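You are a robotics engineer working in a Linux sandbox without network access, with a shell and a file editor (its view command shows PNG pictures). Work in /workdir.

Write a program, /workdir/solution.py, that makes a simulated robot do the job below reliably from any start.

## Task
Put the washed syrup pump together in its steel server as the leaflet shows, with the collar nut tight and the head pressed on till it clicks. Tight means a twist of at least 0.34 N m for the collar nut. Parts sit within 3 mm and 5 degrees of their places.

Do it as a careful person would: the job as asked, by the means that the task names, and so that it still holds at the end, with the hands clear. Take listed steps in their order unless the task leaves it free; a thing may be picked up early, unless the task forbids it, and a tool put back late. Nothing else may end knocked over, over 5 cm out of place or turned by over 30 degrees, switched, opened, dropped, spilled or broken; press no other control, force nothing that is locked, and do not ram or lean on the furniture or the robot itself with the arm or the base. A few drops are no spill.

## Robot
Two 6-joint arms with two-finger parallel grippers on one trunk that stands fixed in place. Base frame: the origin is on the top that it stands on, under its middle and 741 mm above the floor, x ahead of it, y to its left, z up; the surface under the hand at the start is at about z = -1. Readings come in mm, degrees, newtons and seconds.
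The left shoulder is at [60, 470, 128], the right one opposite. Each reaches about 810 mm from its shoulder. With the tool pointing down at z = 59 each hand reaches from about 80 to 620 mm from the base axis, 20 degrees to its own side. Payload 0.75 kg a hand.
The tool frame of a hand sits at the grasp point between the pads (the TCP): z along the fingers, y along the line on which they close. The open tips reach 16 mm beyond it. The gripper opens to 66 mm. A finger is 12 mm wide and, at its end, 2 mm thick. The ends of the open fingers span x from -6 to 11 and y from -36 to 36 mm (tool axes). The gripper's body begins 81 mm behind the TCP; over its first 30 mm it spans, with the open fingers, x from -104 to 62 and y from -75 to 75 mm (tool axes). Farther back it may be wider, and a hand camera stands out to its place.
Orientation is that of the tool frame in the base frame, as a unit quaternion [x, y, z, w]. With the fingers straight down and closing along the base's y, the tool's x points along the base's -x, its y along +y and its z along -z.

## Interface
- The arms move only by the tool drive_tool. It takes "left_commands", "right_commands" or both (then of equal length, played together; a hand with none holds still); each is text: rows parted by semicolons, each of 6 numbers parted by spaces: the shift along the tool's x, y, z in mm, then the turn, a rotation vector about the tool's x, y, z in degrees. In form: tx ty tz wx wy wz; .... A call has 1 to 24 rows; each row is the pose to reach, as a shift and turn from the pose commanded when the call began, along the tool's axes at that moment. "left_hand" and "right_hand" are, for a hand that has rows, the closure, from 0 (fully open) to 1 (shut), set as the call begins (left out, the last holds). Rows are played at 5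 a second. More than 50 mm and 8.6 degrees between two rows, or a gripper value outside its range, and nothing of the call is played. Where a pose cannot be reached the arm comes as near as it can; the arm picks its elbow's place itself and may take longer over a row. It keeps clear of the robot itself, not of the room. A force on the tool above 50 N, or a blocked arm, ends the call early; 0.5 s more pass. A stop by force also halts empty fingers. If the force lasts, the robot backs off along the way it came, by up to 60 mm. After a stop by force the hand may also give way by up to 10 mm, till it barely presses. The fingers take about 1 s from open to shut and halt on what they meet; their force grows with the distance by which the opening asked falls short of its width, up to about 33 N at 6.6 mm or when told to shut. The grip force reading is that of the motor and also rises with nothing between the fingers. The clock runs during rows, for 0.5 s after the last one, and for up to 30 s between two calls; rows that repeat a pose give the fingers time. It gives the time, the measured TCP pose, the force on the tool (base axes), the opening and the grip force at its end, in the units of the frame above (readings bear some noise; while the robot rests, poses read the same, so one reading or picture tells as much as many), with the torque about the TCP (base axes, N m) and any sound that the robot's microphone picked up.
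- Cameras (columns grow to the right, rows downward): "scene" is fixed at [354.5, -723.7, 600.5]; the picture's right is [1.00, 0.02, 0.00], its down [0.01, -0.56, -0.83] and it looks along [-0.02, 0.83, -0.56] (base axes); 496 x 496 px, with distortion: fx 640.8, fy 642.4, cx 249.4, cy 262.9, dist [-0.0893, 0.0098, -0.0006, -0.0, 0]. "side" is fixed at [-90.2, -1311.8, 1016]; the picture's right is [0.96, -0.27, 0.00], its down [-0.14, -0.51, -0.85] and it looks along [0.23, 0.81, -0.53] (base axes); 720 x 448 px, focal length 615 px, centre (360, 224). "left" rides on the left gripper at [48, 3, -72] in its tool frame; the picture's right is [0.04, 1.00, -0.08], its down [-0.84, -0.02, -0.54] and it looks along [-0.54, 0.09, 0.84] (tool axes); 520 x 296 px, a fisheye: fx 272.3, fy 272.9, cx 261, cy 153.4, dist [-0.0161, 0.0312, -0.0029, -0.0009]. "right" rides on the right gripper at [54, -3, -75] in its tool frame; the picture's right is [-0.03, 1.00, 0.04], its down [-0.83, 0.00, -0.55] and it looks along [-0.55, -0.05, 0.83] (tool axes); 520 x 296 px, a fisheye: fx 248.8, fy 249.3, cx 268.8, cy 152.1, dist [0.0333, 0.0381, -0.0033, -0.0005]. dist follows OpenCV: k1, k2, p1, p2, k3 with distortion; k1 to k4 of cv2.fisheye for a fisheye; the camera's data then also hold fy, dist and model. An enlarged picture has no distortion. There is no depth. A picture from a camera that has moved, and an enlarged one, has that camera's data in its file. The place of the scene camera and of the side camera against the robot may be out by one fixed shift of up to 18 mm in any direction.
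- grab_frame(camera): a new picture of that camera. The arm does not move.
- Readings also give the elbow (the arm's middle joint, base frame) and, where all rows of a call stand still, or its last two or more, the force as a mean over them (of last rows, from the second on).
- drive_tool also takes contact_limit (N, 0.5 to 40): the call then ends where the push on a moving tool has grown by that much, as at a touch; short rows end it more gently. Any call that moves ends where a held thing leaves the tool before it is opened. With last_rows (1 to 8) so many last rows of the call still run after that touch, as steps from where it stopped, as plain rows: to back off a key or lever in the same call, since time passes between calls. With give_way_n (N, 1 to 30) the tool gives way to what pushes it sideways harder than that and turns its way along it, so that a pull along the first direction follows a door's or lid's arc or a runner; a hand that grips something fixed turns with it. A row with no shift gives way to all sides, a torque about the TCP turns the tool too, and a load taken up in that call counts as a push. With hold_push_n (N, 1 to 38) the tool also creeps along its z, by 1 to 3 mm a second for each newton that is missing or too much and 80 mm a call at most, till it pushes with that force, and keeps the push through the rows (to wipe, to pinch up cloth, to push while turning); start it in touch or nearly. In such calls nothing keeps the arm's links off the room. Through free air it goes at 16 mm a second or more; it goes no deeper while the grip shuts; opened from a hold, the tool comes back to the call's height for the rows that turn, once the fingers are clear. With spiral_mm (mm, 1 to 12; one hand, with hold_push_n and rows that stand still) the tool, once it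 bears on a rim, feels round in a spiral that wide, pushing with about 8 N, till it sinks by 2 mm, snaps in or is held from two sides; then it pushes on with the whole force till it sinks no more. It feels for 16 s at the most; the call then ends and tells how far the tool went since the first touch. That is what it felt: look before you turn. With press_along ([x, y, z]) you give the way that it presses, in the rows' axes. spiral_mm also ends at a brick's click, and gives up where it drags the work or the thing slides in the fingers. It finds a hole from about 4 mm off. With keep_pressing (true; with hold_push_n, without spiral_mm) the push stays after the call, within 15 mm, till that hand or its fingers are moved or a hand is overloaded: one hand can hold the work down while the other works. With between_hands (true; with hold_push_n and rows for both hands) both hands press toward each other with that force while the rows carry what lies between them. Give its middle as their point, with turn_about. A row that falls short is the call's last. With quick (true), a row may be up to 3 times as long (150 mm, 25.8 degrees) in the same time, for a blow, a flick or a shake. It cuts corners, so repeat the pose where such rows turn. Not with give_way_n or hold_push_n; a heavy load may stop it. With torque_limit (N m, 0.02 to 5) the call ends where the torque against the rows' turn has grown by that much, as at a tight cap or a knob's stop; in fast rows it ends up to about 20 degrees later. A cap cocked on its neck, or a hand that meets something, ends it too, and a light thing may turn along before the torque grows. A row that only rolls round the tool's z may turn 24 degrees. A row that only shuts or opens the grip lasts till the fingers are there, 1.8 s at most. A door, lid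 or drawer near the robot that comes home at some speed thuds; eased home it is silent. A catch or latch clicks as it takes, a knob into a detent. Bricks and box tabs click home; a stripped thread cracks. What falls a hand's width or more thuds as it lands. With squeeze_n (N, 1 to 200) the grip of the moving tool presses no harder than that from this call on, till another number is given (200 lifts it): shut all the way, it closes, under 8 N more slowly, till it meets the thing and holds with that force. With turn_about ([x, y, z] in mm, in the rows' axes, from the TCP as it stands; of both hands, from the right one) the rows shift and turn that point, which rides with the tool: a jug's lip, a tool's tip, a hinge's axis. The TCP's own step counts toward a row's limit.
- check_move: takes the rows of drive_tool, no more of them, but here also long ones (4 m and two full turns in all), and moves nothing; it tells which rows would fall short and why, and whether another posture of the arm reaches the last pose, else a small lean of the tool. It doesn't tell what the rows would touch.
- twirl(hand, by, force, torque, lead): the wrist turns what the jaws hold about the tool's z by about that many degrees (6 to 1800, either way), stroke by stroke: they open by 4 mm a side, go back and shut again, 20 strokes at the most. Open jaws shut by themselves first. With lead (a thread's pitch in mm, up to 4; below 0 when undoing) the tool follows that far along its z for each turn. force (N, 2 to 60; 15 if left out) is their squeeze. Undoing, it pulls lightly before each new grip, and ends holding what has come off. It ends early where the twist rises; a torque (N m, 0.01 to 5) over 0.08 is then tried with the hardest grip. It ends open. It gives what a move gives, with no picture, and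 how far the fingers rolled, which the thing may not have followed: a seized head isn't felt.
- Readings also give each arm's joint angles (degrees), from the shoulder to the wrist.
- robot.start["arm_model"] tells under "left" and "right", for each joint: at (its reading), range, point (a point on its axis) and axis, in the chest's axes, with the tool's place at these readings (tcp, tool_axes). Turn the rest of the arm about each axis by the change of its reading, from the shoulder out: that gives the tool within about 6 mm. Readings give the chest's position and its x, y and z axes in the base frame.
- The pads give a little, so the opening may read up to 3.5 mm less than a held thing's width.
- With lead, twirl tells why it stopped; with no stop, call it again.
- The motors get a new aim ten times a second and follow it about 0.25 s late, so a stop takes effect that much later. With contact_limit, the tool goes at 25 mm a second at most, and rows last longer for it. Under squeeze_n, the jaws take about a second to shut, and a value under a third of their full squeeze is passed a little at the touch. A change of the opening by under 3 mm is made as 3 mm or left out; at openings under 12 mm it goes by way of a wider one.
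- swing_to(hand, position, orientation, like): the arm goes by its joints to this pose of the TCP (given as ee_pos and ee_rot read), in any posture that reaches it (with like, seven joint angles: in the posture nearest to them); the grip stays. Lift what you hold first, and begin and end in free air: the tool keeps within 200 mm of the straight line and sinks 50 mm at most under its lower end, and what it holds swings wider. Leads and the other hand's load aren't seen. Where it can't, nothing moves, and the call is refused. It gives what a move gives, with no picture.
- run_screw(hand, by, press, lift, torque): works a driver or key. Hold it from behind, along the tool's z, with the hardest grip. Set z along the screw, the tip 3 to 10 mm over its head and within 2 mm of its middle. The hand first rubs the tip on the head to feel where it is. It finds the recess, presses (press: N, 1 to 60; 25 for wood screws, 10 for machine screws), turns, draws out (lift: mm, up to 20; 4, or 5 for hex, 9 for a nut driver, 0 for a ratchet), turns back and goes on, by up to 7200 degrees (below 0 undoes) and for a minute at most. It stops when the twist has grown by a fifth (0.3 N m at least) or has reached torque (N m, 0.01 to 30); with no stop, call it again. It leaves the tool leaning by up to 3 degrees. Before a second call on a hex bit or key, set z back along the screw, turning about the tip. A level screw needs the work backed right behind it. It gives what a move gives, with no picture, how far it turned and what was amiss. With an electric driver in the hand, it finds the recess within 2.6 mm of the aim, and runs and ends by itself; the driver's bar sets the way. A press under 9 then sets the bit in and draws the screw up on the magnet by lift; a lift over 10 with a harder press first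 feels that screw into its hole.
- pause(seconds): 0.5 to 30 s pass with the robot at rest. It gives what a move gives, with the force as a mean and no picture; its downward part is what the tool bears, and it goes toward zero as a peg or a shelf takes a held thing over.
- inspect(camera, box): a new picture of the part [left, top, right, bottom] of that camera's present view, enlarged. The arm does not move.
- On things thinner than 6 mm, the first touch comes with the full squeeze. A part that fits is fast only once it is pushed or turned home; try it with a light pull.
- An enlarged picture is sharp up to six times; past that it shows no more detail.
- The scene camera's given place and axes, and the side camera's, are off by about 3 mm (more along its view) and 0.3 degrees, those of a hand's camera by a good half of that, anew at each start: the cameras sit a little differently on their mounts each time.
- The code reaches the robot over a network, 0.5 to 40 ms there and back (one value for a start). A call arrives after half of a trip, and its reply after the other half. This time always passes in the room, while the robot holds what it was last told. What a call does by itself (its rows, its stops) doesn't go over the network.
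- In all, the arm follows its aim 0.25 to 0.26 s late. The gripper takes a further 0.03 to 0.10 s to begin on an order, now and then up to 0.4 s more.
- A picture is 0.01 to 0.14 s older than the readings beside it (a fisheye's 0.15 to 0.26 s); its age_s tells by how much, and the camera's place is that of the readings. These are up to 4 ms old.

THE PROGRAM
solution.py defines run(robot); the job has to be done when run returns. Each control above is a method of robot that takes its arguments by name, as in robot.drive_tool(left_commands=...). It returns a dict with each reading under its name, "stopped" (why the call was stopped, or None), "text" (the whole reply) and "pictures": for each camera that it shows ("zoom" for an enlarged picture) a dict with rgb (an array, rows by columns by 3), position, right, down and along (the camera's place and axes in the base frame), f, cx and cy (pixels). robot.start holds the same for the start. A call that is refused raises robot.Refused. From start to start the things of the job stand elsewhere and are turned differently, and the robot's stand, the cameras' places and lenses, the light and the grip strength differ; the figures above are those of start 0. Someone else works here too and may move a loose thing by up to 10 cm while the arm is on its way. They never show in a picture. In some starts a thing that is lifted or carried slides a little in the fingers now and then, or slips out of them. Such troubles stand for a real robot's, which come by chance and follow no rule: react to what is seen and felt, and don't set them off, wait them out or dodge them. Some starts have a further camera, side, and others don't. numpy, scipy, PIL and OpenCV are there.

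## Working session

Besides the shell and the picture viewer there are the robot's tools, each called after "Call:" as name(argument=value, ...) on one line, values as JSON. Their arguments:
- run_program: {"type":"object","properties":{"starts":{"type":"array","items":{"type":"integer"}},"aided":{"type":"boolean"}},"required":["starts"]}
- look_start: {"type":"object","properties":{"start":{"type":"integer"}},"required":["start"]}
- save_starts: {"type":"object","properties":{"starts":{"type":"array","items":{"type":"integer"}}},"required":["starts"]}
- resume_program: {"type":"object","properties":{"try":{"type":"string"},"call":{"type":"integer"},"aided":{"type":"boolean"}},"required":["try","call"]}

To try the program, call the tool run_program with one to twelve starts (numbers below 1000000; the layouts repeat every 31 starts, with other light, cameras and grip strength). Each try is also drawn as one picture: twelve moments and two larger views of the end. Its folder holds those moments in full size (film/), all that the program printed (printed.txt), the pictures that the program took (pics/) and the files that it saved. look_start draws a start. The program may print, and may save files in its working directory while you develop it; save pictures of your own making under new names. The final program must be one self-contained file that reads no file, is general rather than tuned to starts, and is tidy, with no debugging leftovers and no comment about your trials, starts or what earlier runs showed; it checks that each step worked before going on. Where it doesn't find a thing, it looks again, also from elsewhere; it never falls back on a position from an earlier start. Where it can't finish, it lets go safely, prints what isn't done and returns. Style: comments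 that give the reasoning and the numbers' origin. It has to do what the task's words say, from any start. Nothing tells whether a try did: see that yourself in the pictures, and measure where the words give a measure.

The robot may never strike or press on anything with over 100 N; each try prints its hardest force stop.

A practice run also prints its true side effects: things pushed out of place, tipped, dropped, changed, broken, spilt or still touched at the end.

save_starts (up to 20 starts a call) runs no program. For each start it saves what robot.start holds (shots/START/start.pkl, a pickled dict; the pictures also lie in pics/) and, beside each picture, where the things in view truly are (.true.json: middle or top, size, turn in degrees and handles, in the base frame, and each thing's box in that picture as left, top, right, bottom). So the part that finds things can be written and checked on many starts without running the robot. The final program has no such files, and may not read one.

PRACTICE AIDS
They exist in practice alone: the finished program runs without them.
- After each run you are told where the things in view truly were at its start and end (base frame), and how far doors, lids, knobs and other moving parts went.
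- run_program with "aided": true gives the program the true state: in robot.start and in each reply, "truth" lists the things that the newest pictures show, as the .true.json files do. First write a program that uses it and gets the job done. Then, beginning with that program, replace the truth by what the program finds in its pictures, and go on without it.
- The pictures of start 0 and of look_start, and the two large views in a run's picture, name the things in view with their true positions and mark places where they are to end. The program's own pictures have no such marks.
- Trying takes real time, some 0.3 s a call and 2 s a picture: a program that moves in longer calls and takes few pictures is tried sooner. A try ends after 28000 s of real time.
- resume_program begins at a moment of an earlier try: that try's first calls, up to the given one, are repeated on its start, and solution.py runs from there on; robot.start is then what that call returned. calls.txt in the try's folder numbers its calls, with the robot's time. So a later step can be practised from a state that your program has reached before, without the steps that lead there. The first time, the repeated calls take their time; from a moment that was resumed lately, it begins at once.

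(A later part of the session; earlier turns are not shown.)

```bash
cd /workdir && cat src/p5_plan.py
```

```text
# ---------------------------------------------------------------------------------------------
# Planning: what is in the way, how to take a part, and how to get there
# ---------------------------------------------------------------------------------------------

def block_points(low, high, spacing=14):
    """Points on the faces of a box."""
    axes = [np.linspace(a, b, int((b - a) / spacing) + 2) for a, b in zip(low, high)]
    grid = np.array(list(itertools.product(*axes)))
    return grid[np.any((grid == low) | (grid == high), axis=1)]


BODY_POINTS = np.vstack([block_points(*block) for block in GRIPPER_BLOCKS])


def finger_points(opening):
    points = []
    for side in (1, -1):
        for low, high in itertools.pairwise(finger_corners(opening, side)):
            cuts = np.linspace(low, high, int((low[0, 2] - high[0, 2]) / 7) + 2)
            points += [*cuts, *(cuts + np.roll(cuts, 1, axis=1)) / 2]
    return np.vstack(points)


class Unsurveyed:
    """Until the table has been seen, low things may stand anywhere and leaflets along its far side."""

    @staticmethod
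    def distance(points):
        x, _, z = points.T
        return np.minimum(z - 110, np.maximum(440 - x, z - 285))


class Post:
    """An upright cylinder in the way."""

    def __init__(self, x, y, radius, top):
        self.middle, self.radius, self.top = np.array([x, y]), radius, top

    def distance(self, points):
        return np.maximum(norm(points[:, :2] - self.middle, axis=1) - self.radius, points[:, 2] - self.top)


class Grasp:
    """How a part is taken: across this width, with its axis at this height lying this far
    beyond the TCP, best at this lean of the tool, and with this squeeze."""

    def __init__(self, width, height, depth, lean, force):
        self.width, self.height, self.depth, self.lean, self.force = width, height, depth, lean, force


GRASPS = {
    "lid": Grasp(43.4, 21.0, 9.0, 10, 200), "cylinder": Grasp(43.0, 95.5, 10.0, 15, 25),
    "ball": Grasp(12.7, 6.35, 12.0, 0, 15), "spring": Grasp(24.0, 35.0, 8.0, 15, 12),
    "plunger": Grasp(17.8, 91.0, 6.0, 15, 26), "nut": Grasp(54.6, 13.0, 9.0, 0, 200),
    "ring": Grasp(29.2, 7.0, 11.5, 5, 15), "head": Grasp(45.0, 21.5, 10.0, 10, 200),
}


class Seat:
    """Where a part goes. Its own height `lip` passes the top of the part `mouth`, lined up to
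    within `slack`. It is let go with its foot at the height `release` on its parent, or where it
    meets the force, and comes to rest at the height `rest`."""

    def __init__(self, mouth, lip, parent, release, rest, force=10, slack=0.5):
        self.mouth, self.lip, self.parent = mouth, lip, parent
        self.release, self.rest, self.force, self.slack = release, rest, force, slack


SEATS = {
    "lid": Seat("server", 0, "server", 86.0, 90.6),
    "cylinder": Seat("lid", 0, "lid", -58.0, -61.5),
    "inlet ball": Seat("cylinder", 0, "cylinder", 101.0, 5.7, slack=1.5),
    "spring": Seat("cylinder", 0, "cylinder", 76.0, 12.0, slack=0.9),
    "plunger": Seat("cylinder", 0, "cylinder", 52.0, 55.0, force=18),
    "nut": Seat("plunger", 18, "lid", 27.0, 25.5),
    "ring": Seat("plunger", 0, "nut", 27.0, 22.4),
    "outlet ball": Seat("plunger", 0, "plunger", 104.0, 87.6, slack=0.9),
    "head": Seat("plunger", 0, "plunger", 83.0, 88.0, force=12),
}


def grasp_of(name):
    return GRASPS[name.split()[-1]]


class Planner:
    """Checks poses against the reach of the arms and against all that stands on the table."""

    LEANS = (0, 5, 10, 15, 20, 26, 32, 38)
    BACK_OFF = 45.0   # along the fingers: there the camera has the part in full view, and near

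    def __init__(self, scene):
        self.scene = scene
        # The camera mast at the origin and the feet of the arms.
        self.fixtures = [Post(0, 0, 50, 1000), *(Post(*SHOULDER[hand][:2], 75, 100) for hand in HANDS)]
        self.clutter = Unsurveyed

    def distance(self, points, but=()):
        """From each point to the nearest thing, the table and things in the hands aside."""
        gap = np.full(len(points), 60.0)
        low, high = points.min(axis=0) - 60, points.max(axis=0) + 60
        for name, parent in self.scene.parent.items():
            if name not in but and parent not in HANDS:
                pose, shape = self.scene.pose(name), shape_of(name)
                if np.all(pose[:3, 3] > low - 105) and np.all(pose[:3, 3] < high + 105):
                    gap = np.minimum(gap, shape.distance(apply(inverse(pose), points) / self.scene.scale))
        for thing in (*self.fixtures, self.clutter):
            gap = np.minimum(gap, thing.distance(points))
        return gap

    def room(self, hand, pose, opening, touching=(), load=None, doubt=6):
        """The least gap around gripper, forearm and load; the named parts do not count.

        What is far from the fingertips is known less well and counts as nearer by the doubt.
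        """
        elbow, wrist, _ = arm_points(hand, joints_for(hand, pose))
        near = finger_points(opening) if load is None else np.vstack([finger_points(opening), load])
        body = apply(pose, BODY_POINTS)
        return min(self.distance(apply(pose, near), touching).min(),
                   self.distance(body, touching).min() - doubt, body[:, 2].min() - self.scene.table - 6,
                   self.distance(np.linspace(wrist, elbow, 8)).min() - 32 - doubt)

    def strain(self, hand, poses, holding=None):
        """How awkward the poses are for the arm: 0 is easy, and beyond its range infinite."""
        q = np.array([self.scene.joints_at(hand, pose) for pose in poses])
        spare = np.minimum(q - JOINT_LOW, JOINT_HIGH - q).min()
        load = max(shoulder_load(joints, weight_of(holding)) for joints in q)
        if spare < 0 or load > 10.8:
            return np.inf
        return max(0, 1 - spare / 15) ** 2 + (abs(q[:, 3]).max() / 70) ** 2 + max(0, load - 9.3) ** 2

    def tool_at(self, name, place, yaw, lean):
        """The tool's pose when it holds the part upright with its foot at the place."""
        grasp, axes = grasp_of(name), pointing_down(yaw, lean)
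        return frame(axes, place + grasp.height * self.scene.scale * UP - axes @ (PAD_X, 0, grasp.depth))

    def opening_for(self, name):
        return min(FULL_OPENING, grasp_of(name).width + 18)

    def pick_cost(self, hand, name, place, yaw, lean, doubt=6):
        pose = self.tool_at(name, place, yaw, lean)
        back = shifted(pose, -self.BACK_OFF * pose[:3, 2])
        poses = [pose, nudged(pose, step_between(pose, back) / 2), back, shifted(pose, 40 * UP)]
        cost = self.strain(hand, poses, name)
        if cost < np.inf:
            room = min(self.room(hand, p, self.opening_for(name), (name,), doubt=doubt) for p in poses)
            cost += np.inf if room < 2 else 6 / (room - 1)
        return cost

    def entry_place(self, name, above=0.0):
        """Where a part's foot is when it is about to enter."""
        seat = SEATS[name]
        return self.scene.points(seat.mouth, shape_of(seat.mouth).height * UP) + (above - seat.lip) * UP

    def release_place(self, name):
        return self.scene.points(SEATS[name].parent, SEATS[name].release * UP)

    def head_place(self):
        """Where the head's foot is in the finished pump, with the plunger upright."""
        rise = sum(SEATS[name].rest for name in ("cylinder", "plunger", "head"))
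        return self.scene.pose("lid")[:3, 3] + self.scene.scale * rise * UP

    def place_cost(self, hand, name, yaw, lean):
        places = self.entry_place(name, 14 + SEATS[name].lip), self.release_place(name)
        poses = [self.tool_at(name, place, yaw, lean) for place in places]
        cost = self.strain(hand, poses, name)
        if cost < np.inf:
            room = min(self.room(hand, pose, self.opening_for(name), PARTS) for pose in poses)
            cost += np.inf if room < 5 else 6 / (room - 1)
        return cost

    def yaws(self, hand, place, step=15):
        return heading(place - SHOULDER[hand]) + np.arange(-120, 121, step)

    def grips(self, name, tight=True):
        """All ways to take a part where it stands: (cost, hand, yaw, lean), the best first.

        In a tight corner the search gets finer and gives up the gripper's safety margin.
        """
        pose, ways = self.scene.pose(name), []
        for step, leans, doubt in ((15, self.LEANS, 6), (4, range(-10, 45, 2), -2)):
            for hand in HANDS:
                for yaw, lean in itertools.product(self.yaws(hand, pose[:3, 3], step), leans):
                    # The head's spout has to pass between the fingers.
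                    if name != "head" or abs(wrap(heading(pose[:, 0]) - yaw, 180)) < 32:
                        cost = (self.pick_cost(hand, name, pose[:3, 3], yaw, lean, doubt)
                                + ((lean - grasp_of(name).lean) / 22) ** 2
                                + (wrap(yaw - heading(pose[:3, 3] - SHOULDER[hand])) / 150) ** 2)
                        if cost < np.inf:
                            ways.append((cost, hand, yaw, lean))
            if ways or not tight:
                break
        return sorted(ways)

    def grip_cost(self, name):
        """How hard it is to take a part with all margins kept; 10 if that cannot be done."""
        ways = self.grips(name, tight=False) if name in self.scene.parent else []
        return min([10] + [way[0] for way in ways])

    def blocker(self, name):
        """Another loose part without which this one could be taken, or None."""
        before = self.scene.snapshot()
        for other in PARTS[1:]:
            if other != name and self.scene.parent.get(other) == "table":
                self.scene.forget(other)
                freed = self.grip_cost(name) < 10
                self.scene.revert(before)
                if freed:
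                    return other
        return None

    def server_shift(self, name, home):
        """The best shift of the server that frees a part behind it, or None. It stays within 40 mm of home."""
        scene, before, stack = self.scene, self.scene.snapshot(), self.scene.stack("server")
        place, skin = scene.pose("server")[:3, 3], scene.points("server", SHAPES["server"].skin) + 5 * UP
        near = [part for part in PARTS[1:] if scene.parent.get(part) == "table" and norm(scene.pose(part)[:3, 3] - place) < 220]
        least, shifts = min(8, self.distance(skin, stack).min() - 1), []
        for shift in (home - place) * (1, 1, 0) + np.vstack([circle(22, 0, 12), circle(38, 0, 12)]):
            if min(self.distance(skin + share * shift, stack).min() for share in (0.3, 0.6, 1)) > least:
                scene.nominal["server"] = shifted(scene.nominal["server"], shift)
                if self.grip_cost(name) < 10:
                    reach = min(self.place_yaw(hand, "lid", lean, 0)[0] for hand in HANDS for lean in (10, 20))
                    shifts.append((sum(map(self.grip_cost, near)) + min(reach, 20), shift))
                scene.revert(before)
        return min(shifts, key=lambda pair: pair[0], default=(0, None))[1]

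    def place_yaw(self, hand, name, lean, twist):
        """The best yaw of the tool at the seat, with its cost. Twist is the part's yaw less the
        tool's: lid and spout have to lie square to the server."""
        server = self.scene.pose("server")
        outward = heading(server[:3, 3] - SHOULDER[hand])
        if name in ("lid", "head"):
            yaws = outward + wrap(heading(server[:, 0]) - twist - outward + np.arange(0, 360, 90))
        else:
            yaws = self.yaws(hand, server[:3, 3])
        return min((self.place_cost(hand, name, yaw, lean) + ((yaw - outward) / 100) ** 2, yaw) for yaw in yaws)

    def direct(self, name):
        """The best way for one hand to take a part and seat it, or None."""
        best, known = (np.inf, None), {}
        for cost, hand, yaw, lean in self.grips(name):
            if cost > best[0]:
                break
            twist = heading(self.scene.pose(name)[:, 0]) - yaw if name in ("lid", "head") else 0
            if (hand, lean, twist) not in known:
                known[hand, lean, twist] = self.place_yaw(hand, name, lean, twist)[0]
            best = min(best, (cost + known[hand, lean, twist], (hand, yaw, lean)), key=lambda pair: pair[0])
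        return best[1]

    def free_spots(self, name):
        """Places on the table with room for a part, those handiest for both arms first. With each
        come the points round it where something stands."""
        grid, shape = table_grid((40, -520), (660, 520), 4, self.scene.table), shape_of(name)
        gaps = np.min([self.distance(grid.reshape(-1, 3) + height * UP, (name,)) for height in (5, 20)], axis=0)
        free = gaps.reshape(grid.shape[:2]) > 3
        room = 4 * cv2.distanceTransform(np.uint8(free), cv2.DIST_L2, 5)
        spots, spare = grid[::4, ::4].reshape(-1, 3), room[::4, ::4].ravel() - shape.girth
        farthest = np.max([norm((spots - SHOULDER[hand])[:, :2], axis=1) for hand in HANDS], axis=0)
        cost = np.maximum(farthest, 520) / 40 + 40 / np.maximum(spare, 1) + np.maximum(200 - spots[:, 0], 0) / 60
        usable = (spare > 7) & (spots[:, 0] > 125)
        for spot in spots[usable][np.argsort(cost[usable])]:
            yield spot, grid[~free][norm(grid[~free] - spot, axis=1) < shape.radius + 20] - spot

    def spot_for(self, hand, name, lean, twist):
        """A free spot where this grip can put a part, to be seated from there; with the tool's yaw."""
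        def cost(spot, around, yaw):
            gap = shape_of(name).distance(around @ rot_z(yaw + twist) + 10 * UP).min(initial=20)
            return np.inf if gap < 7 else self.pick_cost(hand, name, spot, yaw, lean) + 10 / gap

        before = self.scene.snapshot()
        try:
            for spot, around in itertools.islice(self.free_spots(name), 70):
                least, yaw = min((cost(spot, around, yaw), yaw) for yaw in self.yaws(hand, spot)[3:-3])
                self.scene.put(name, "table", frame(rot_z(yaw + twist), (*spot[:2], 0)), [0] * 6)
                if least < np.inf and self.direct(name):
                    return spot, yaw
        finally:
            self.scene.revert(before)
        return None

    def relay(self, name):
        """The best way to take a part that has to go by a free spot, or None."""
        tried = set()
        for _, hand, yaw, lean in self.grips(name):
            if (hand, lean) not in tried:
                tried.add((hand, lean))
                if self.spot_for(hand, name, lean, heading(self.scene.pose(name)[:, 0]) - yaw):
                    return hand, yaw, lean
        return None

    def over_bore(self, hand, name):
        """A pose from which the hand's camera looks straight down on a part in its bore, or None."""
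        mouth, poses = self.entry_place(name), []
        for height, lean, swing in itertools.product((120, 150), (-12, -20), range(-165, 166, 15)):
            axes = pointing_down(heading(mouth - SHOULDER[hand]) + swing, lean)
            pose = frame(axes, mouth + height * UP - axes @ self.scene.mount[hand][:3, 3])
            cost = self.strain(hand, [pose]) + abs(swing) / 150 + height / 100
            if cost < np.inf and self.room(hand, pose, FULL_OPENING) > 12:
                poses.append((cost, pose))
        return min(poses, key=lambda pair: pair[0], default=(0, None))[1]

    def stroke(self, hand):
        """The least lean that lets the hand swing well round the nut, and the yaws from and to."""
        place, strokes = self.scene.pose("nut")[:3, 3], []
        for lean in self.LEANS:
            def free(yaw):
                pose = self.tool_at("nut", place, yaw, lean)
                return self.strain(hand, [pose]) < 1.5 and self.room(hand, pose, FULL_OPENING, PARTS) > 8

            for is_free, yaws in itertools.groupby(self.yaws(hand, place), free):
                yaws = list(yaws)
                half = min(90, (yaws[-1] - yaws[0]) / 2)
                if is_free and half >= 15:
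                    strokes.append((lean + 600 / half, lean, np.mean(yaws) + half, np.mean(yaws) - half))
        if not strokes:
            raise Trouble("no room to turn the nut")
        return min(strokes)[1:]

    def load_points(self, hand):
        name = self.scene.held_by(hand)
        return None if name is None else apply(self.scene.relative(name), self.scene.scale * shape_of(name).skin)

    def within_reach(self, hand, pose):
        """The pose, drawn in toward the shoulder or pushed out as far as its reach demands."""
        outward = unit((pose[:3, 3] - SHOULDER[hand]) * (1, 1, 0))
        for shift in (0, *itertools.chain(*((-d, d) for d in range(10, 250, 10)))):
            if in_range(self.scene.joints_at(hand, shifted(pose, shift * outward))):
                return shifted(pose, shift * outward)
        return None

    def carry_cost(self, hand, pose):
        room = self.room(hand, pose, self.scene.opening[hand], load=self.load_points(hand))
        return min(self.strain(hand, [pose], self.scene.held_by(hand)), 10) + 30 / max(room, 1)

    def route(self, hand, goal):
        """Poses up, round the shoulder and down to the goal, no higher than needed."""
        start, load = self.scene.tool(hand), self.load_points(hand)
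        opening = self.scene.opening[hand]
        wanted = min(22, *(self.room(hand, pose, opening, load=load) - 2 for pose in (start, goal)))
        best = (-np.inf, None)
        for height in np.arange(min(start[2, 3], goal[2, 3]), 430, 25):
            tops = [self.within_reach(hand, shifted(pose, max(0, height - pose[2, 3]) * UP)) for pose in (start, goal)]
            if tops[0] is None or tops[1] is None:
                continue
            across = [self.within_reach(hand, pose) for pose in arc(hand, *tops)]
            if any(pose is None for pose in across):
                continue
            legs = [between(start, tops[0], 30, 7), across, between(tops[1], goal, 30, 7)]
            gaps = [min(self.room(hand, pose, opening, load=load) for pose in leg) for leg in legs]
            # The arm trails its rows and cuts corners, so the way across needs more room.
            lowest = min(apply(pose, finger_points(opening) if load is None else load)[:, 2].min() for pose in across)
            spare = min(gaps[0] - wanted, gaps[2] - wanted, gaps[1] - 22, lowest - self.scene.table - 35)
            best = max(best, (spare, legs), key=lambda pair: pair[0])
            if spare >= 0:
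                break
        if best[0] < -14:
            raise Trouble(f"no clear way for the {hand} hand")
        return best[1]


def arc(hand, start, end):
    """Poses between two others, swinging round the shoulder as the arm itself does."""
    foot = frame(position=SHOULDER[hand])
    angles = [heading(pose[:3, 3] - SHOULDER[hand]) for pose in (start, end)]
    first, last = (inverse(foot @ frame(rot_z(a))) @ pose for a, pose in zip(angles, (start, end)))
    spins = [heading(-pose[:3, 0]) for pose in (first, last)]
    first, last = (frame(rot_z(-spin) @ pose[:3, :3], pose[:3, 3]) for spin, pose in zip(spins, (first, last)))
    step, swing, spin = step_between(first, last), angles[1] - angles[0], spins[1] - spins[0]
    length = norm(step[:3]) + np.radians(abs(swing)) * max(first[0, 3], last[0, 3])
    count = int(max(length / 38, (abs(swing + spin) + norm(step[3:])) / 7)) + 1
    return [foot @ frame(rot_z(angles[0] + share * swing))
            @ nudged(nudged(first, share * step), np.r_[0, 0, 0, 0, 0, spins[0] + share * spin])
            for share in np.arange(1, count + 1) / count]
```

```bash
cd /workdir && sed -n 1,290p src/p7_job.py
```

```text
# ---------------------------------------------------------------------------------------------
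# The job
# ---------------------------------------------------------------------------------------------

class Job:
    """Finds, takes and seats the parts one by one, and checks each before the next."""

    # Tool places (x, y, yaw, lean) of the left hand whose views cover its half of the table twice.
    LOOKOUTS = ((220, 380, -10, -6), (340, 400, -90, -15), (400, 250, -60, 20), (330, 150, -90, 8), (200, 200, 0, -6))
    ATTEMPTS = 8
    TIGHT = 0.52   # N m as read: the 0.34 asked, up to 0.1 of friction in the wrist, and a margin

    def __init__(self, robot):
        self.scene = Scene(robot.start)
        self.arms = {hand: Arm(robot, self.scene, hand) for hand in HANDS}
        self.plan, self.eyes = Planner(self.scene), Eyes(robot, self.scene)
        self.arm = None        # the one at work; the other is parked
        self.home = None       # where the server stood before the robot slid it
        self.fastened = set()  # the nut once it is tight, the head once it has clicked

    # ----- moving -----

    def travel(self, arm, goal):
        if goal is None:
            raise Trouble(f"the {arm.hand} hand cannot get there")
        legs = self.plan.route(arm.hand, goal)
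        for leg in legs:
            if leg is legs[-1] or norm(step_between(arm.pose, leg[-1])) > 3:
                arm.follow([self.scene.joints_at(arm.hand, pose) for pose in leg], rest=3 if leg is legs[-1] else 1)

    def park(self, arm):
        side = np.sign(SHOULDER[arm.hand][1])
        self.travel(arm, frame(pointing_down(side * 25, 10), SHOULDER[arm.hand] + (220, side * 100, 170)))

    def use(self, hand):
        if self.arm not in (None, self.arms[hand]):
            self.park(self.arm)
        self.arm = self.arms[hand]
        return self.arm

    def rise(self, arm, top, more=25):
        """Lift the fingertips straight up past a height, and then as much more as the reach allows."""
        clear = top + 6 - apply(arm.pose, finger_points(arm.opening))[:, 2].min()
        if clear > 0:
            arm.glide(shifted(arm.pose, clear * UP), step=12)
        higher = self.plan.within_reach(arm.hand, shifted(arm.pose, more * UP))
        if higher is not None:
            arm.glide(higher, step=20)

    # ----- finding -----

    def views(self, height=335):
        """Views of the whole table: the scene camera's, and those of the empty hands."""
        yield self.eyes.view("scene")
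        for hand in HANDS:
            if not self.scene.held_by(hand):
                arm, side = self.use(hand), np.sign(SHOULDER[hand][1])
                arm.grip(FULL_OPENING)
                for x, y, yaw, lean in self.LOOKOUTS:
                    lookout = frame(pointing_down(side * yaw, lean), (x, side * y, height))
                    if self.plan.room(hand, lookout, FULL_OPENING) > 0:
                        self.travel(arm, self.plan.within_reach(hand, lookout))
                        yield self.eyes.view(hand)

    def survey(self):
        for arm in self.arms.values():
            self.park(arm)
        missing, views = list(PARTS), []
        for view in self.views():
            self.eyes.search(view, missing)
            views.append(view)
        self.plan.clutter = Relief(self.scene, views)

    def wider_views(self):
        """Views for finding a part again: from where the hand is, from above that, from everywhere."""
        arm = self.arm
        yield self.eyes.view(arm.hand)
        yield self.eyes.view("scene")
        self.rise(arm, self.scene.table, max(0, 270 - arm.pose[2, 3]))
        if not self.scene.held_by(arm.hand):
            arm.grip(FULL_OPENING)
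        yield self.eyes.view(arm.hand)
        self.park(arm)
        yield from self.views()
        yield from self.views(height=250)

    def find(self, name):
        """Search the table for a part. Tells whether it was found."""
        if name != "server":   # the seats hang on the server, so it stays on the map till it is found anew
            self.scene.forget(name)
        missing = [name]
        for view in self.wider_views():
            self.eyes.search(view, missing)
            if not missing:
                self.plan.clutter.clear(self.scene)
                break
        return not missing

    def need(self, name):
        if not self.find(name):
            raise GiveUp(f"the {name} cannot be found")

    def behold(self, arm, name):
        if not self.eyes.look(arm.hand, name)[name]:
            raise Lost(name)

    # ----- taking -----

    def holds(self, arm, name):
        """The soft pads make the opening read up to 3.5 mm less than the part's width."""
        return -4.5 < arm.opening - grasp_of(name).width * self.scene.scale < 2

    def entered(self, name):
        """Whether a part is some millimetres into its seat."""
        offset = self.scene.pose(name)[:3, 3] - self.plan.entry_place(name)
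        return offset[2] < -3 and norm(offset[:2]) < 8 and (name != "lid" or tilt_of(self.scene.pose(name)) < 2.5)

    def close_on(self, name, arm, yaw, lean):
        scene, plan, grasp = self.scene, self.plan, grasp_of(name)
        planned, pad = scene.pose(name)[:3, 3], (PAD_X, 0, grasp.depth)

        def goal(back=0.0):
            pose = plan.tool_at(name, scene.pose(name)[:3, 3], yaw, lean)
            return shifted(pose, -back * pose[:3, 2])

        def check():
            if name == "spring":   # its coils look alike, so a far picture may have got its turn wrong
                scene.loosen(name, [2, 2, 0, 0, 0, 90])
            self.behold(arm, name)
            if norm(scene.pose(name)[:3, 3] - planned) > 12:
                raise Trouble(f"the {name} was moved")

        arm.grip(plan.opening_for(name))
        above = goal(plan.BACK_OFF + 30)
        self.travel(arm, plan.within_reach(arm.hand, shifted(above, max(0, 135 - above[2, 3]) * UP)))
        self.eyes.search(self.eyes.view(arm.hand), [])
        check()
        # Someone may move it while the hand comes, so the last look is from just above it.
        for back in (plan.BACK_OFF, 23):
            arm.glide(goal(back), step=25)
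            check()
        arm.glide(goal(10), step=10)
        arm.settle(goal(5), pad, np.array([1.5, 1.5, 2, 2, 2, 3]), tries=3)
        arm.settle(goal(), pad, np.array([1.0, 1.0, 1.0, 2, 2, 3]), tries=5)
        arm.grip(0, grasp.force)
        if not self.holds(arm, name):
            raise Trouble(f"the fingers missed the {name}")

    def take(self, name, hand, yaw, lean):
        scene, arm = self.scene, self.use(hand)
        self.close_on(name, arm, yaw, lean)
        held, middle = inverse(arm.pose) @ scene.pose(name), grasp_of(name).height * scene.scale * UP
        held[1, 3] -= apply(held, middle)[1]   # the fingers centre it
        scene.put(name, arm.hand, held, [1.2, 0.3, 1.2, 1.2, 2.5, 1.5], middle)
        if not self.entered(name):
            arm.glide(shifted(arm.pose, 30 * UP), step=12)
        self.behold(arm, name)

    def holding(self, name, place, yaw):
        """The tool's pose at which the part in the hand stands upright with its foot at the place."""
        held = self.scene.relative(name)
        up = held[:3, 2]   # in tool axes
        ahead = unit(np.cross((0, 1, 0), up))
        axes = rot_z(yaw) @ np.array([ahead, np.cross(up, ahead), up])
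        return frame(axes, place - axes @ held[:3, 3])

    def lean_and_twist(self, name):
        """The tool's lean when the held part is upright, and the part's yaw less the tool's."""
        axes = self.holding(name, np.zeros(3), 0)[:3, :3]
        return np.degrees(np.arcsin(axes[0, 2])), heading(axes @ self.scene.relative(name)[:3, 0])

    def check_grip(self, arm, name):
        self.eyes.doubt_grip(name)
        self.behold(arm, name)

    def set_down(self, name, arm):
        """Stand the held part on a free spot, for the other hand or for another grip."""
        scene = self.scene
        target = self.plan.spot_for(arm.hand, name, *self.lean_and_twist(name))
        if target is None:
            raise Trouble(f"no place to put the {name} down")
        spot, yaw = target
        self.travel(arm, self.holding(name, spot + 25 * UP, yaw))
        self.eyes.search(self.eyes.view(arm.hand), [])
        self.check_grip(arm, name)
        goal = self.holding(name, np.r_[spot[:2], scene.table], yaw)
        arm.glide(shifted(goal, 6 * UP), step=10)
        arm.settle(shifted(goal, 4 * UP), scene.relative(name)[:3, 3], np.array([3, 3, 2, 1, 1, 4.0]))
        arm.press(shifted(goal, -4 * UP), 7)
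        arm.relax()
        pose = scene.pose(name)
        arm.grip(self.plan.opening_for(name))
        scene.put(name, "table", frame(rot_z(heading(pose[:, 0])), (*pose[:2, 3], 0)), [2, 2, 0, 0, 0, 3])
        self.rise(arm, scene.table + shape_of(name).height)
        self.behold(arm, name)

    def choose_ball(self):
        """The balls are alike. The one that is harder to get at waits till the table is clearer."""
        if (self.scene.parent.get("inlet ball", "table") == "table"
                and self.plan.grip_cost("outlet ball") < self.plan.grip_cost("inlet ball") - 0.5):
            self.scene.swap("inlet ball", "outlet ball")

    def slide_server(self, handle, shift):
        """Slide the server by a part seated in it. A light push keeps the lid down."""
        scene, (_, hand, yaw, lean) = self.scene, self.plan.grips(handle)[0]
        arm = self.use(hand)
        self.close_on(handle, arm, yaw, lean)
        start = arm.pose
        arm.glide(shifted(start, shift / 10 - 2 * UP), free=False)
        arm.glide(shifted(start, shift - 2 * UP), step=3, free=False)
        arm.relax()
        scene.nominal["server"] = shifted(scene.nominal["server"], (arm.pose - start)[:3, 3] * (1, 1, 0))
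        scene.shaken(3)
        arm.grip(FULL_OPENING)
        self.rise(arm, self.eyes.skin(*scene.stack("server"))[:, 2].max())
        self.behold(arm, "server")

    def make_room(self, name):
        """Free a part that is hemmed in: put its neighbour elsewhere, or else slide the server a little."""
        blocker = self.plan.blocker(name)
        way = blocker and self.plan.relay(blocker)
        handles = [part for part in ("nut", "cylinder", "lid") if part in self.scene.stack("server")]
        if way:
            self.take(blocker, *way)
            self.set_down(blocker, self.arm)
        elif handles and self.plan.grips(handles[0]):
            self.home = self.scene.pose("server")[:3, 3] if self.home is None else self.home
            shift = self.plan.server_shift(name, self.home)
            if shift is not None:
                self.slide_server(handles[0], shift)

    def fetch(self, name):
        """Get a part into a hand that can seat it."""
        if self.scene.held_by(self.arm.hand) not in (None, name):
            self.set_down(self.scene.held_by(self.arm.hand), self.arm)
        if name == "inlet ball":
            self.choose_ball()
        for _ in range(4):
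            if name not in self.scene.parent:
                self.need(name)
            if self.scene.parent[name] == "table" and self.plan.grip_cost(name) == 10:
                self.make_room(name)
            if self.scene.parent[name] not in HANDS:
                way = self.plan.direct(name) or self.plan.relay(name)
                if way is None:
                    raise GiveUp(f"no hand can bring the {name} to the server")
                self.take(name, *way)
            if self.entered(name) or self.plan.place_yaw(self.arm.hand, name, *self.lean_and_twist(name))[0] < np.inf:
                return
            self.set_down(name, self.arm)
        raise Trouble(f"no grip on the {name} suits its seat")

    # ----- seating -----

    def aim(self, name, place, yaw):
        """Like holding, but lid and spout are also turned square to the server."""
        square = wrap(heading(self.scene.pose("server")[:, 0]) - self.lean_and_twist(name)[1] - yaw, 90)
        return self.holding(name, place, yaw + square * (name in ("lid", "head")))

    def check_mouth(self, arm, name):
        """See the held part and the mouth in one picture, so that the arm's error drops out.

        The lid hides its mouth; there the other parts on the table serve as landmarks.
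        """
        mouth = SEATS[name].mouth
        if name == "lid":
            fits = self.eyes.see_all(self.eyes.view(arm.hand).picture, [name])
        else:
            skin = shape_of(mouth).skin
            top = self.scene.points(mouth, skin[skin[:, 2] > skin[:, 2].max() - 25])
            fits = self.eyes.look(arm.hand, name, mouth, points=np.vstack([self.eyes.skin(name), top]), margin=14)
            if not fits[mouth] and fits[mouth].samples >= 40:
                raise Lost("server")
        if not fits[name]:
            raise Lost(name)

    def bring(self, name, arm):
        """Carry the held part over its seat, by way of a place nearby from which the mouth shows well."""
        plan, seat, hand = self.plan, SEATS[name], arm.hand
        yaw = plan.place_yaw(hand, name, *self.lean_and_twist(name))[1]

        def above(height):
            return self.aim(name, plan.entry_place(name, height + seat.lip), yaw)

        poses = [plan.within_reach(hand, shifted(above(22), rot_z(yaw) @ (ahead, aside, 0)))
                 for ahead in (-70, -40, -15, 12, 35) for aside in (0, -20, 20, -45, 45, -75, 75, -105, 105)]
        poses = [pose for pose in poses if pose is not None]
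        seen = np.array([self.eyes.top_seen(hand, pose, seat.mouth) for pose in poses])
```

```bash
cd /workdir && sed -n 290,560p src/p7_job.py
```

```text
        seen = np.array([self.eyes.top_seen(hand, pose, seat.mouth) for pose in poses])
        costs = [plan.carry_cost(hand, pose) + norm(step_between(above(22), pose)) / 45 for pose in poses]
        self.travel(arm, poses[np.argmin(costs - 6 * seen / max(seen.max(), 1))])
        self.scene.shaken()
        self.check_grip(arm, name)
        base = "server" if name == "lid" else "lid"
        fit = self.eyes.see_all(self.eyes.view(hand).picture, [base])[base]
        if not fit and fit.samples >= 50:
            raise Lost("server")
        if name == "lid":
            self.behold(arm, "server")
        else:
            self.check_mouth(arm, name)
        if norm(step_between(arm.pose, above(22))) > 45:
            arm.glide(above(22), step=15)
        arm.glide(above(12), step=15)
        if seat.lip:
            self.check_mouth(arm, name)
        return yaw

    def enter(self, name, arm):
        """Line the held part up and lower it into its seat. If it lands on the rim, try beside."""
        plan, seat, yaw = self.plan, SEATS[name], self.bring(name, arm)
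        slack = seat.slack * np.array([1, 1, 3, 2, 2, 2 if name in ("lid", "head") else 10])
        lowest = (plan.release_place(name) - plan.entry_place(name))[2]
        asides, nudge = [np.zeros(3), *circle(1.3, 0, 6)], np.zeros(3)
        while asides:
            aside = asides.pop(0)

            def goal(height):
                return self.aim(name, plan.entry_place(name, max(height, lowest)) + aside, yaw)

            arm.glide(goal(5), step=10)
            for looks in range(4):
                self.eyes.doubt_grip(name, 0.2)
                self.check_mouth(arm, name)
                lip = apply(self.scene.relative(name), seat.lip * UP)
                if looks and norm(arm.miss(goal(3), lip) / slack) < 1.3:
                    break
                arm.settle(goal(3), lip, slack)
            if lowest > 0:
                return
            if arm.glide(goal(-4), step=4, free=False):
                raise Trouble(arm.reply["stopped"])
            if not arm.press(goal(-5), seat.force):
                self.check_grip(arm, name)   # on the rim it may have tipped or slid in the fingers instead
                if self.entered(name):
                    return
            nudge += arm.reply[arm.hand + "_force"]   # the rim's chamfer pushes toward the middle
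            asides.sort(key=lambda aside: -aside @ nudge)
            self.scene.shaken()
            self.eyes.doubt_grip(name)
        raise Trouble(f"the {name} does not go in")

    def seat(self, name, arm):
        scene, plan, seat = self.scene, self.plan, SEATS[name]
        arm.heard.clear()
        if not self.entered(name):
            self.enter(name, arm)
        if name == "head":
            self.press_head(arm)
        elif arm.press(self.aim(name, plan.release_place(name), arm.yaw), seat.force):
            arm.relax()
        elif name == "lid":   # it is pushed past its seat, so something has to be felt there
            raise Lost("server")
        if not self.holds(arm, name):
            raise Trouble(f"the {name} slipped out")
        resting = inverse(scene.pose(seat.parent)) @ scene.pose(name)
        # The fingertips are inside the bore when they let the first ball go.
        arm.grip(20 if name == "inlet ball" else plan.opening_for(name))
        height = resting[2, 3] / scene.scale if name in ("plunger", "head") else min(seat.rest, resting[2, 3] / scene.scale + 1)
        scene.put(name, seat.parent, frame(rot_z(heading(resting[:, 0])), height * UP), [0.5, 0.5, 2, 1.2, 1.2, 2])
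        scene.shaken()
        if name == "nut":
            self.tighten(arm)
        self.rise(arm, self.eyes.skin(*scene.stack("server"))[:, 2].max())
        if name == "head" and name not in self.fastened:
            self.press_on_top(arm)

    def check_seat(self, name, arm):
        """Measure where the part has come to rest."""
        self.eyes.see_all(self.eyes.view(arm.hand).picture, ["server"])
        if name in PLAIN_PARTS:
            self.behold(arm, name)
            if name in ("lid", "cylinder", "ring") and self.seated(name):
                self.scene.pin(name, SEATS[name].rest)
            return
        pose = self.plan.over_bore(arm.hand, name)
        if pose is not None:
            arm.grip(FULL_OPENING)
            self.travel(arm, pose)
            self.scene.loosen(name, [1, 1, 0, 0, 0, 90])
            if not self.eyes.look(arm.hand, name, SEATS[name].mouth)[name] and not self.find(name):
                # It was let go over a dark bore and lies nowhere else, so it is in.
                self.scene.put(name, SEATS[name].parent, frame(position=SEATS[name].rest * UP), [1, 1, 1, 0, 0, 0])

    def seated(self, name):
        """Whether a part sits in its place. The head shows the plunger's play most, so it decides on that."""
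        scene, seat = self.scene, SEATS[name]
        if scene.parent.get(name) != seat.parent or name in {"nut", "head"} - self.fastened:
            return False
        if name in FAINT_PARTS:
            return True
        pose, on_parent = scene.pose(name), scene.relative(name)
        if name == "head":
            askew = wrap(heading(pose[:, 0]) - heading(scene.pose("server")[:, 0]), 90)
            return norm(pose[:3, 3] - self.plan.head_place()) < 2.2 and np.hypot(tilt_of(pose), askew) < 3
        return on_parent[2, 3] < seat.rest + 3 and norm(on_parent[:2, 3]) < 3 and tilt_of(pose) < (2.5 if name == "lid" else 5)

    # ----- the nut -----

    def swing(self, arm, by, step, sink=0.0, **options):
        """Turn the tool about the neck's axis."""
        axis, start = frame(position=self.scene.points("lid", 30 * UP)), arm.pose
        poses = [axis @ frame(rot_z(by * share), -sink * share * UP) @ inverse(axis) @ start
                 for share in np.linspace(0, 1, int(abs(by) / step) + 2)[1:]]
        return arm.follow([self.scene.joints_at(arm.hand, pose) for pose in poses], **options)

    def swing_open(self, arm, yaw):
        outward = heading(arm.pose[:3, 3] - SHOULDER[arm.hand])
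        arm.grip(FULL_OPENING)
        self.swing(arm, wrap(yaw - outward) - wrap(arm.yaw - outward), 8)

    def regrip_nut(self, arm, yaw, lean):
        self.swing_open(arm, yaw)
        self.scene.shaken()
        self.scene.loosen("nut", [0.1, 0.1, 1, 0.2, 0.2, 0])
        if not self.eyes.look(arm.hand, "nut", margin=40)["nut"]:
            raise Lost("server")
        arm.settle(self.plan.tool_at("nut", self.scene.pose("nut")[:3, 3], yaw, lean),
                   (PAD_X, 0, GRASPS["nut"].depth), np.array([0.8, 0.8, 1.5, 1, 1, 5]))
        arm.grip(0)

    def twist_home(self, arm):
        """Wind up the soft wrist step by step. Pressing down keeps the server from turning along."""
        top, twists = arm.pose[2, 3], []
        arm.press(shifted(arm.pose, -4 * UP), 8)
        axis = arm.command @ inverse(arm.pose) @ frame(position=self.scene.points("lid", 30 * UP))
        while len(twists) < 24 and max(twists, default=0) < self.TIGHT:
            sink = np.clip((10 - arm.push) / 5, -1, 1) * (top - arm.pose[2, 3] < 6)
            arm.play([axis @ frame(rot_z(-1.5), -sink * UP) @ inverse(axis) @ arm.command] * 3)
            twists.append(arm.reply[arm.hand + "_moment"][2])
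        arm.relax()
        self.scene.shaken(1 + len(twists) / 6)
        return max(twists) >= self.TIGHT

    def tighten(self, arm):
        """Run the nut down its thread (pitch 2 mm, about three turns) and twist it tight."""
        came, came_yaw = arm.pose, arm.yaw
        lean, first, last = self.plan.stroke(arm.hand)
        for _ in range(int(6 * 360 / (first - last))):
            self.regrip_nut(arm, first, lean)
            if self.swing(arm, last - first, 4, sink=0.3 + 2 * (first - last) / 360, free=False, torque_limit=0.2):
                self.regrip_nut(arm, min(first, (first + last) / 2 + 20), lean)
                # The joints' friction can end a stroke too. The thread ends 5 mm below its start.
                if self.scene.relative("nut")[2, 3] < SEATS["nut"].rest - 3.5 and self.twist_home(arm):
                    self.fastened.add("nut")
                    break
        self.swing_open(arm, came_yaw)
        arm.glide(frame(came[:3, :3], arm.pose[:3, 3] + 5 * UP))

    # ----- the head -----

    def clicked(self, arm):
        if any("snap" in sound or "click" in sound for sound in arm.heard):
            self.fastened.add("head")
        return "head" in self.fastened

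    def press_head(self, arm):
        """Push the held head on till it clicks, then centre it, since the plunger has play."""
        goal = self.aim("head", self.plan.head_place() - 5 * UP, arm.yaw)
        if not self.clicked(arm):
            arm.press(goal, 33, lambda: self.clicked(arm))
        arm.press(goal, SEATS["plunger"].force - 3)   # the plunger has to be down on its spring, too
        arm.relax()
        self.check_grip(arm, "head")
        self.eyes.see_all(self.eyes.view(arm.hand).picture)
        place = np.r_[self.scene.pose("lid")[:2, 3], self.scene.pose("head")[2, 3] - 0.5]
        arm.glide(self.aim("head", place, arm.yaw), free=False)

    def press_on_top(self, arm):
        """Where the pads slide before the click, press the head with the shut fingertips."""
        self.behold(arm, "head")
        arm.grip(0)
        axes = arm.pose[:3, :3]
        touch = frame(axes, self.scene.points("head", SHAPES["head"].height * UP) - axes @ (PAD_X, 0, TIP_Z))
        arm.glide(shifted(touch, 4 * UP), step=12)
        arm.press(shifted(touch, -14 * UP), 40, lambda: self.clicked(arm))
        arm.relax()
        self.scene.shaken()
        self.scene.loosen("head", [0.3, 0.3, 2, 1, 1, 2])
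        arm.glide(shifted(touch, 15 * UP), step=12)
        arm.grip(FULL_OPENING)
        self.rise(arm, touch[2, 3] - TIP_Z, 15)

    # ----- the whole -----

    def recover(self, trouble):
        """Get the hand clear after a trouble, and bring the map up to date."""
        scene, arm = self.scene, self.arm
        arm.relax()
        arm.play([arm.command] * 4)   # time for the fingers to shut, if the part has left them
        name = scene.held_by(arm.hand)
        if name and not self.holds(arm, name):
            if self.entered(name):
                resting = inverse(scene.pose(SEATS[name].parent)) @ scene.pose(name)
                scene.put(name, SEATS[name].parent, frame(rot_z(heading(resting[:, 0])), SEATS[name].rest * UP), [1, 1, 8, 2, 2, 10])
            else:
                scene.forget(name)
        if not scene.held_by(arm.hand):
            arm.grip(min(FULL_OPENING, arm.opening + 18))
        self.rise(arm, scene.table, 50)
        if isinstance(trouble, Lost) and scene.parent.get(trouble.name) not in HANDS:
            self.need(trouble.name)

    def install(self, name):
        trouble = None
        for _ in range(self.ATTEMPTS):
            try:
                if trouble:
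                    self.recover(trouble)
                    trouble = None
                if not self.seated(name):
                    self.fetch(name)
                    self.seat(name, self.arm)
                self.check_seat(name, self.arm)
                if self.seated(name):
                    return
            except Trouble as new:
                trouble = new
        raise GiveUp(trouble or f"the {name} does not sit right")

    def leave(self):
        if self.arm is not None:
            name = self.scene.held_by(self.arm.hand)
            self.arm.relax()
            if name and not self.entered(name):
                self.set_down(name, self.arm)
            else:
                self.scene.forget(name)
                self.arm.grip(min(FULL_OPENING, self.arm.opening + 18))
                self.rise(self.arm, self.scene.table, 60)
            self.park(self.arm)


def run(robot):
    job, todo = Job(robot), list(PARTS[1:])
    try:
        job.survey()
        if "server" not in job.scene.parent:
            job.need("server")
        while todo:
            job.install(todo[0])
            todo.pop(0)
    except (GiveUp, Trouble, robot.Refused) as trouble:
        print(f"Not done: {', '.join(todo)} ({trouble}).")
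    try:
        job.leave()
    except (Trouble, robot.Refused) as trouble:
        print(f"The hand is not parked ({trouble}).")
```

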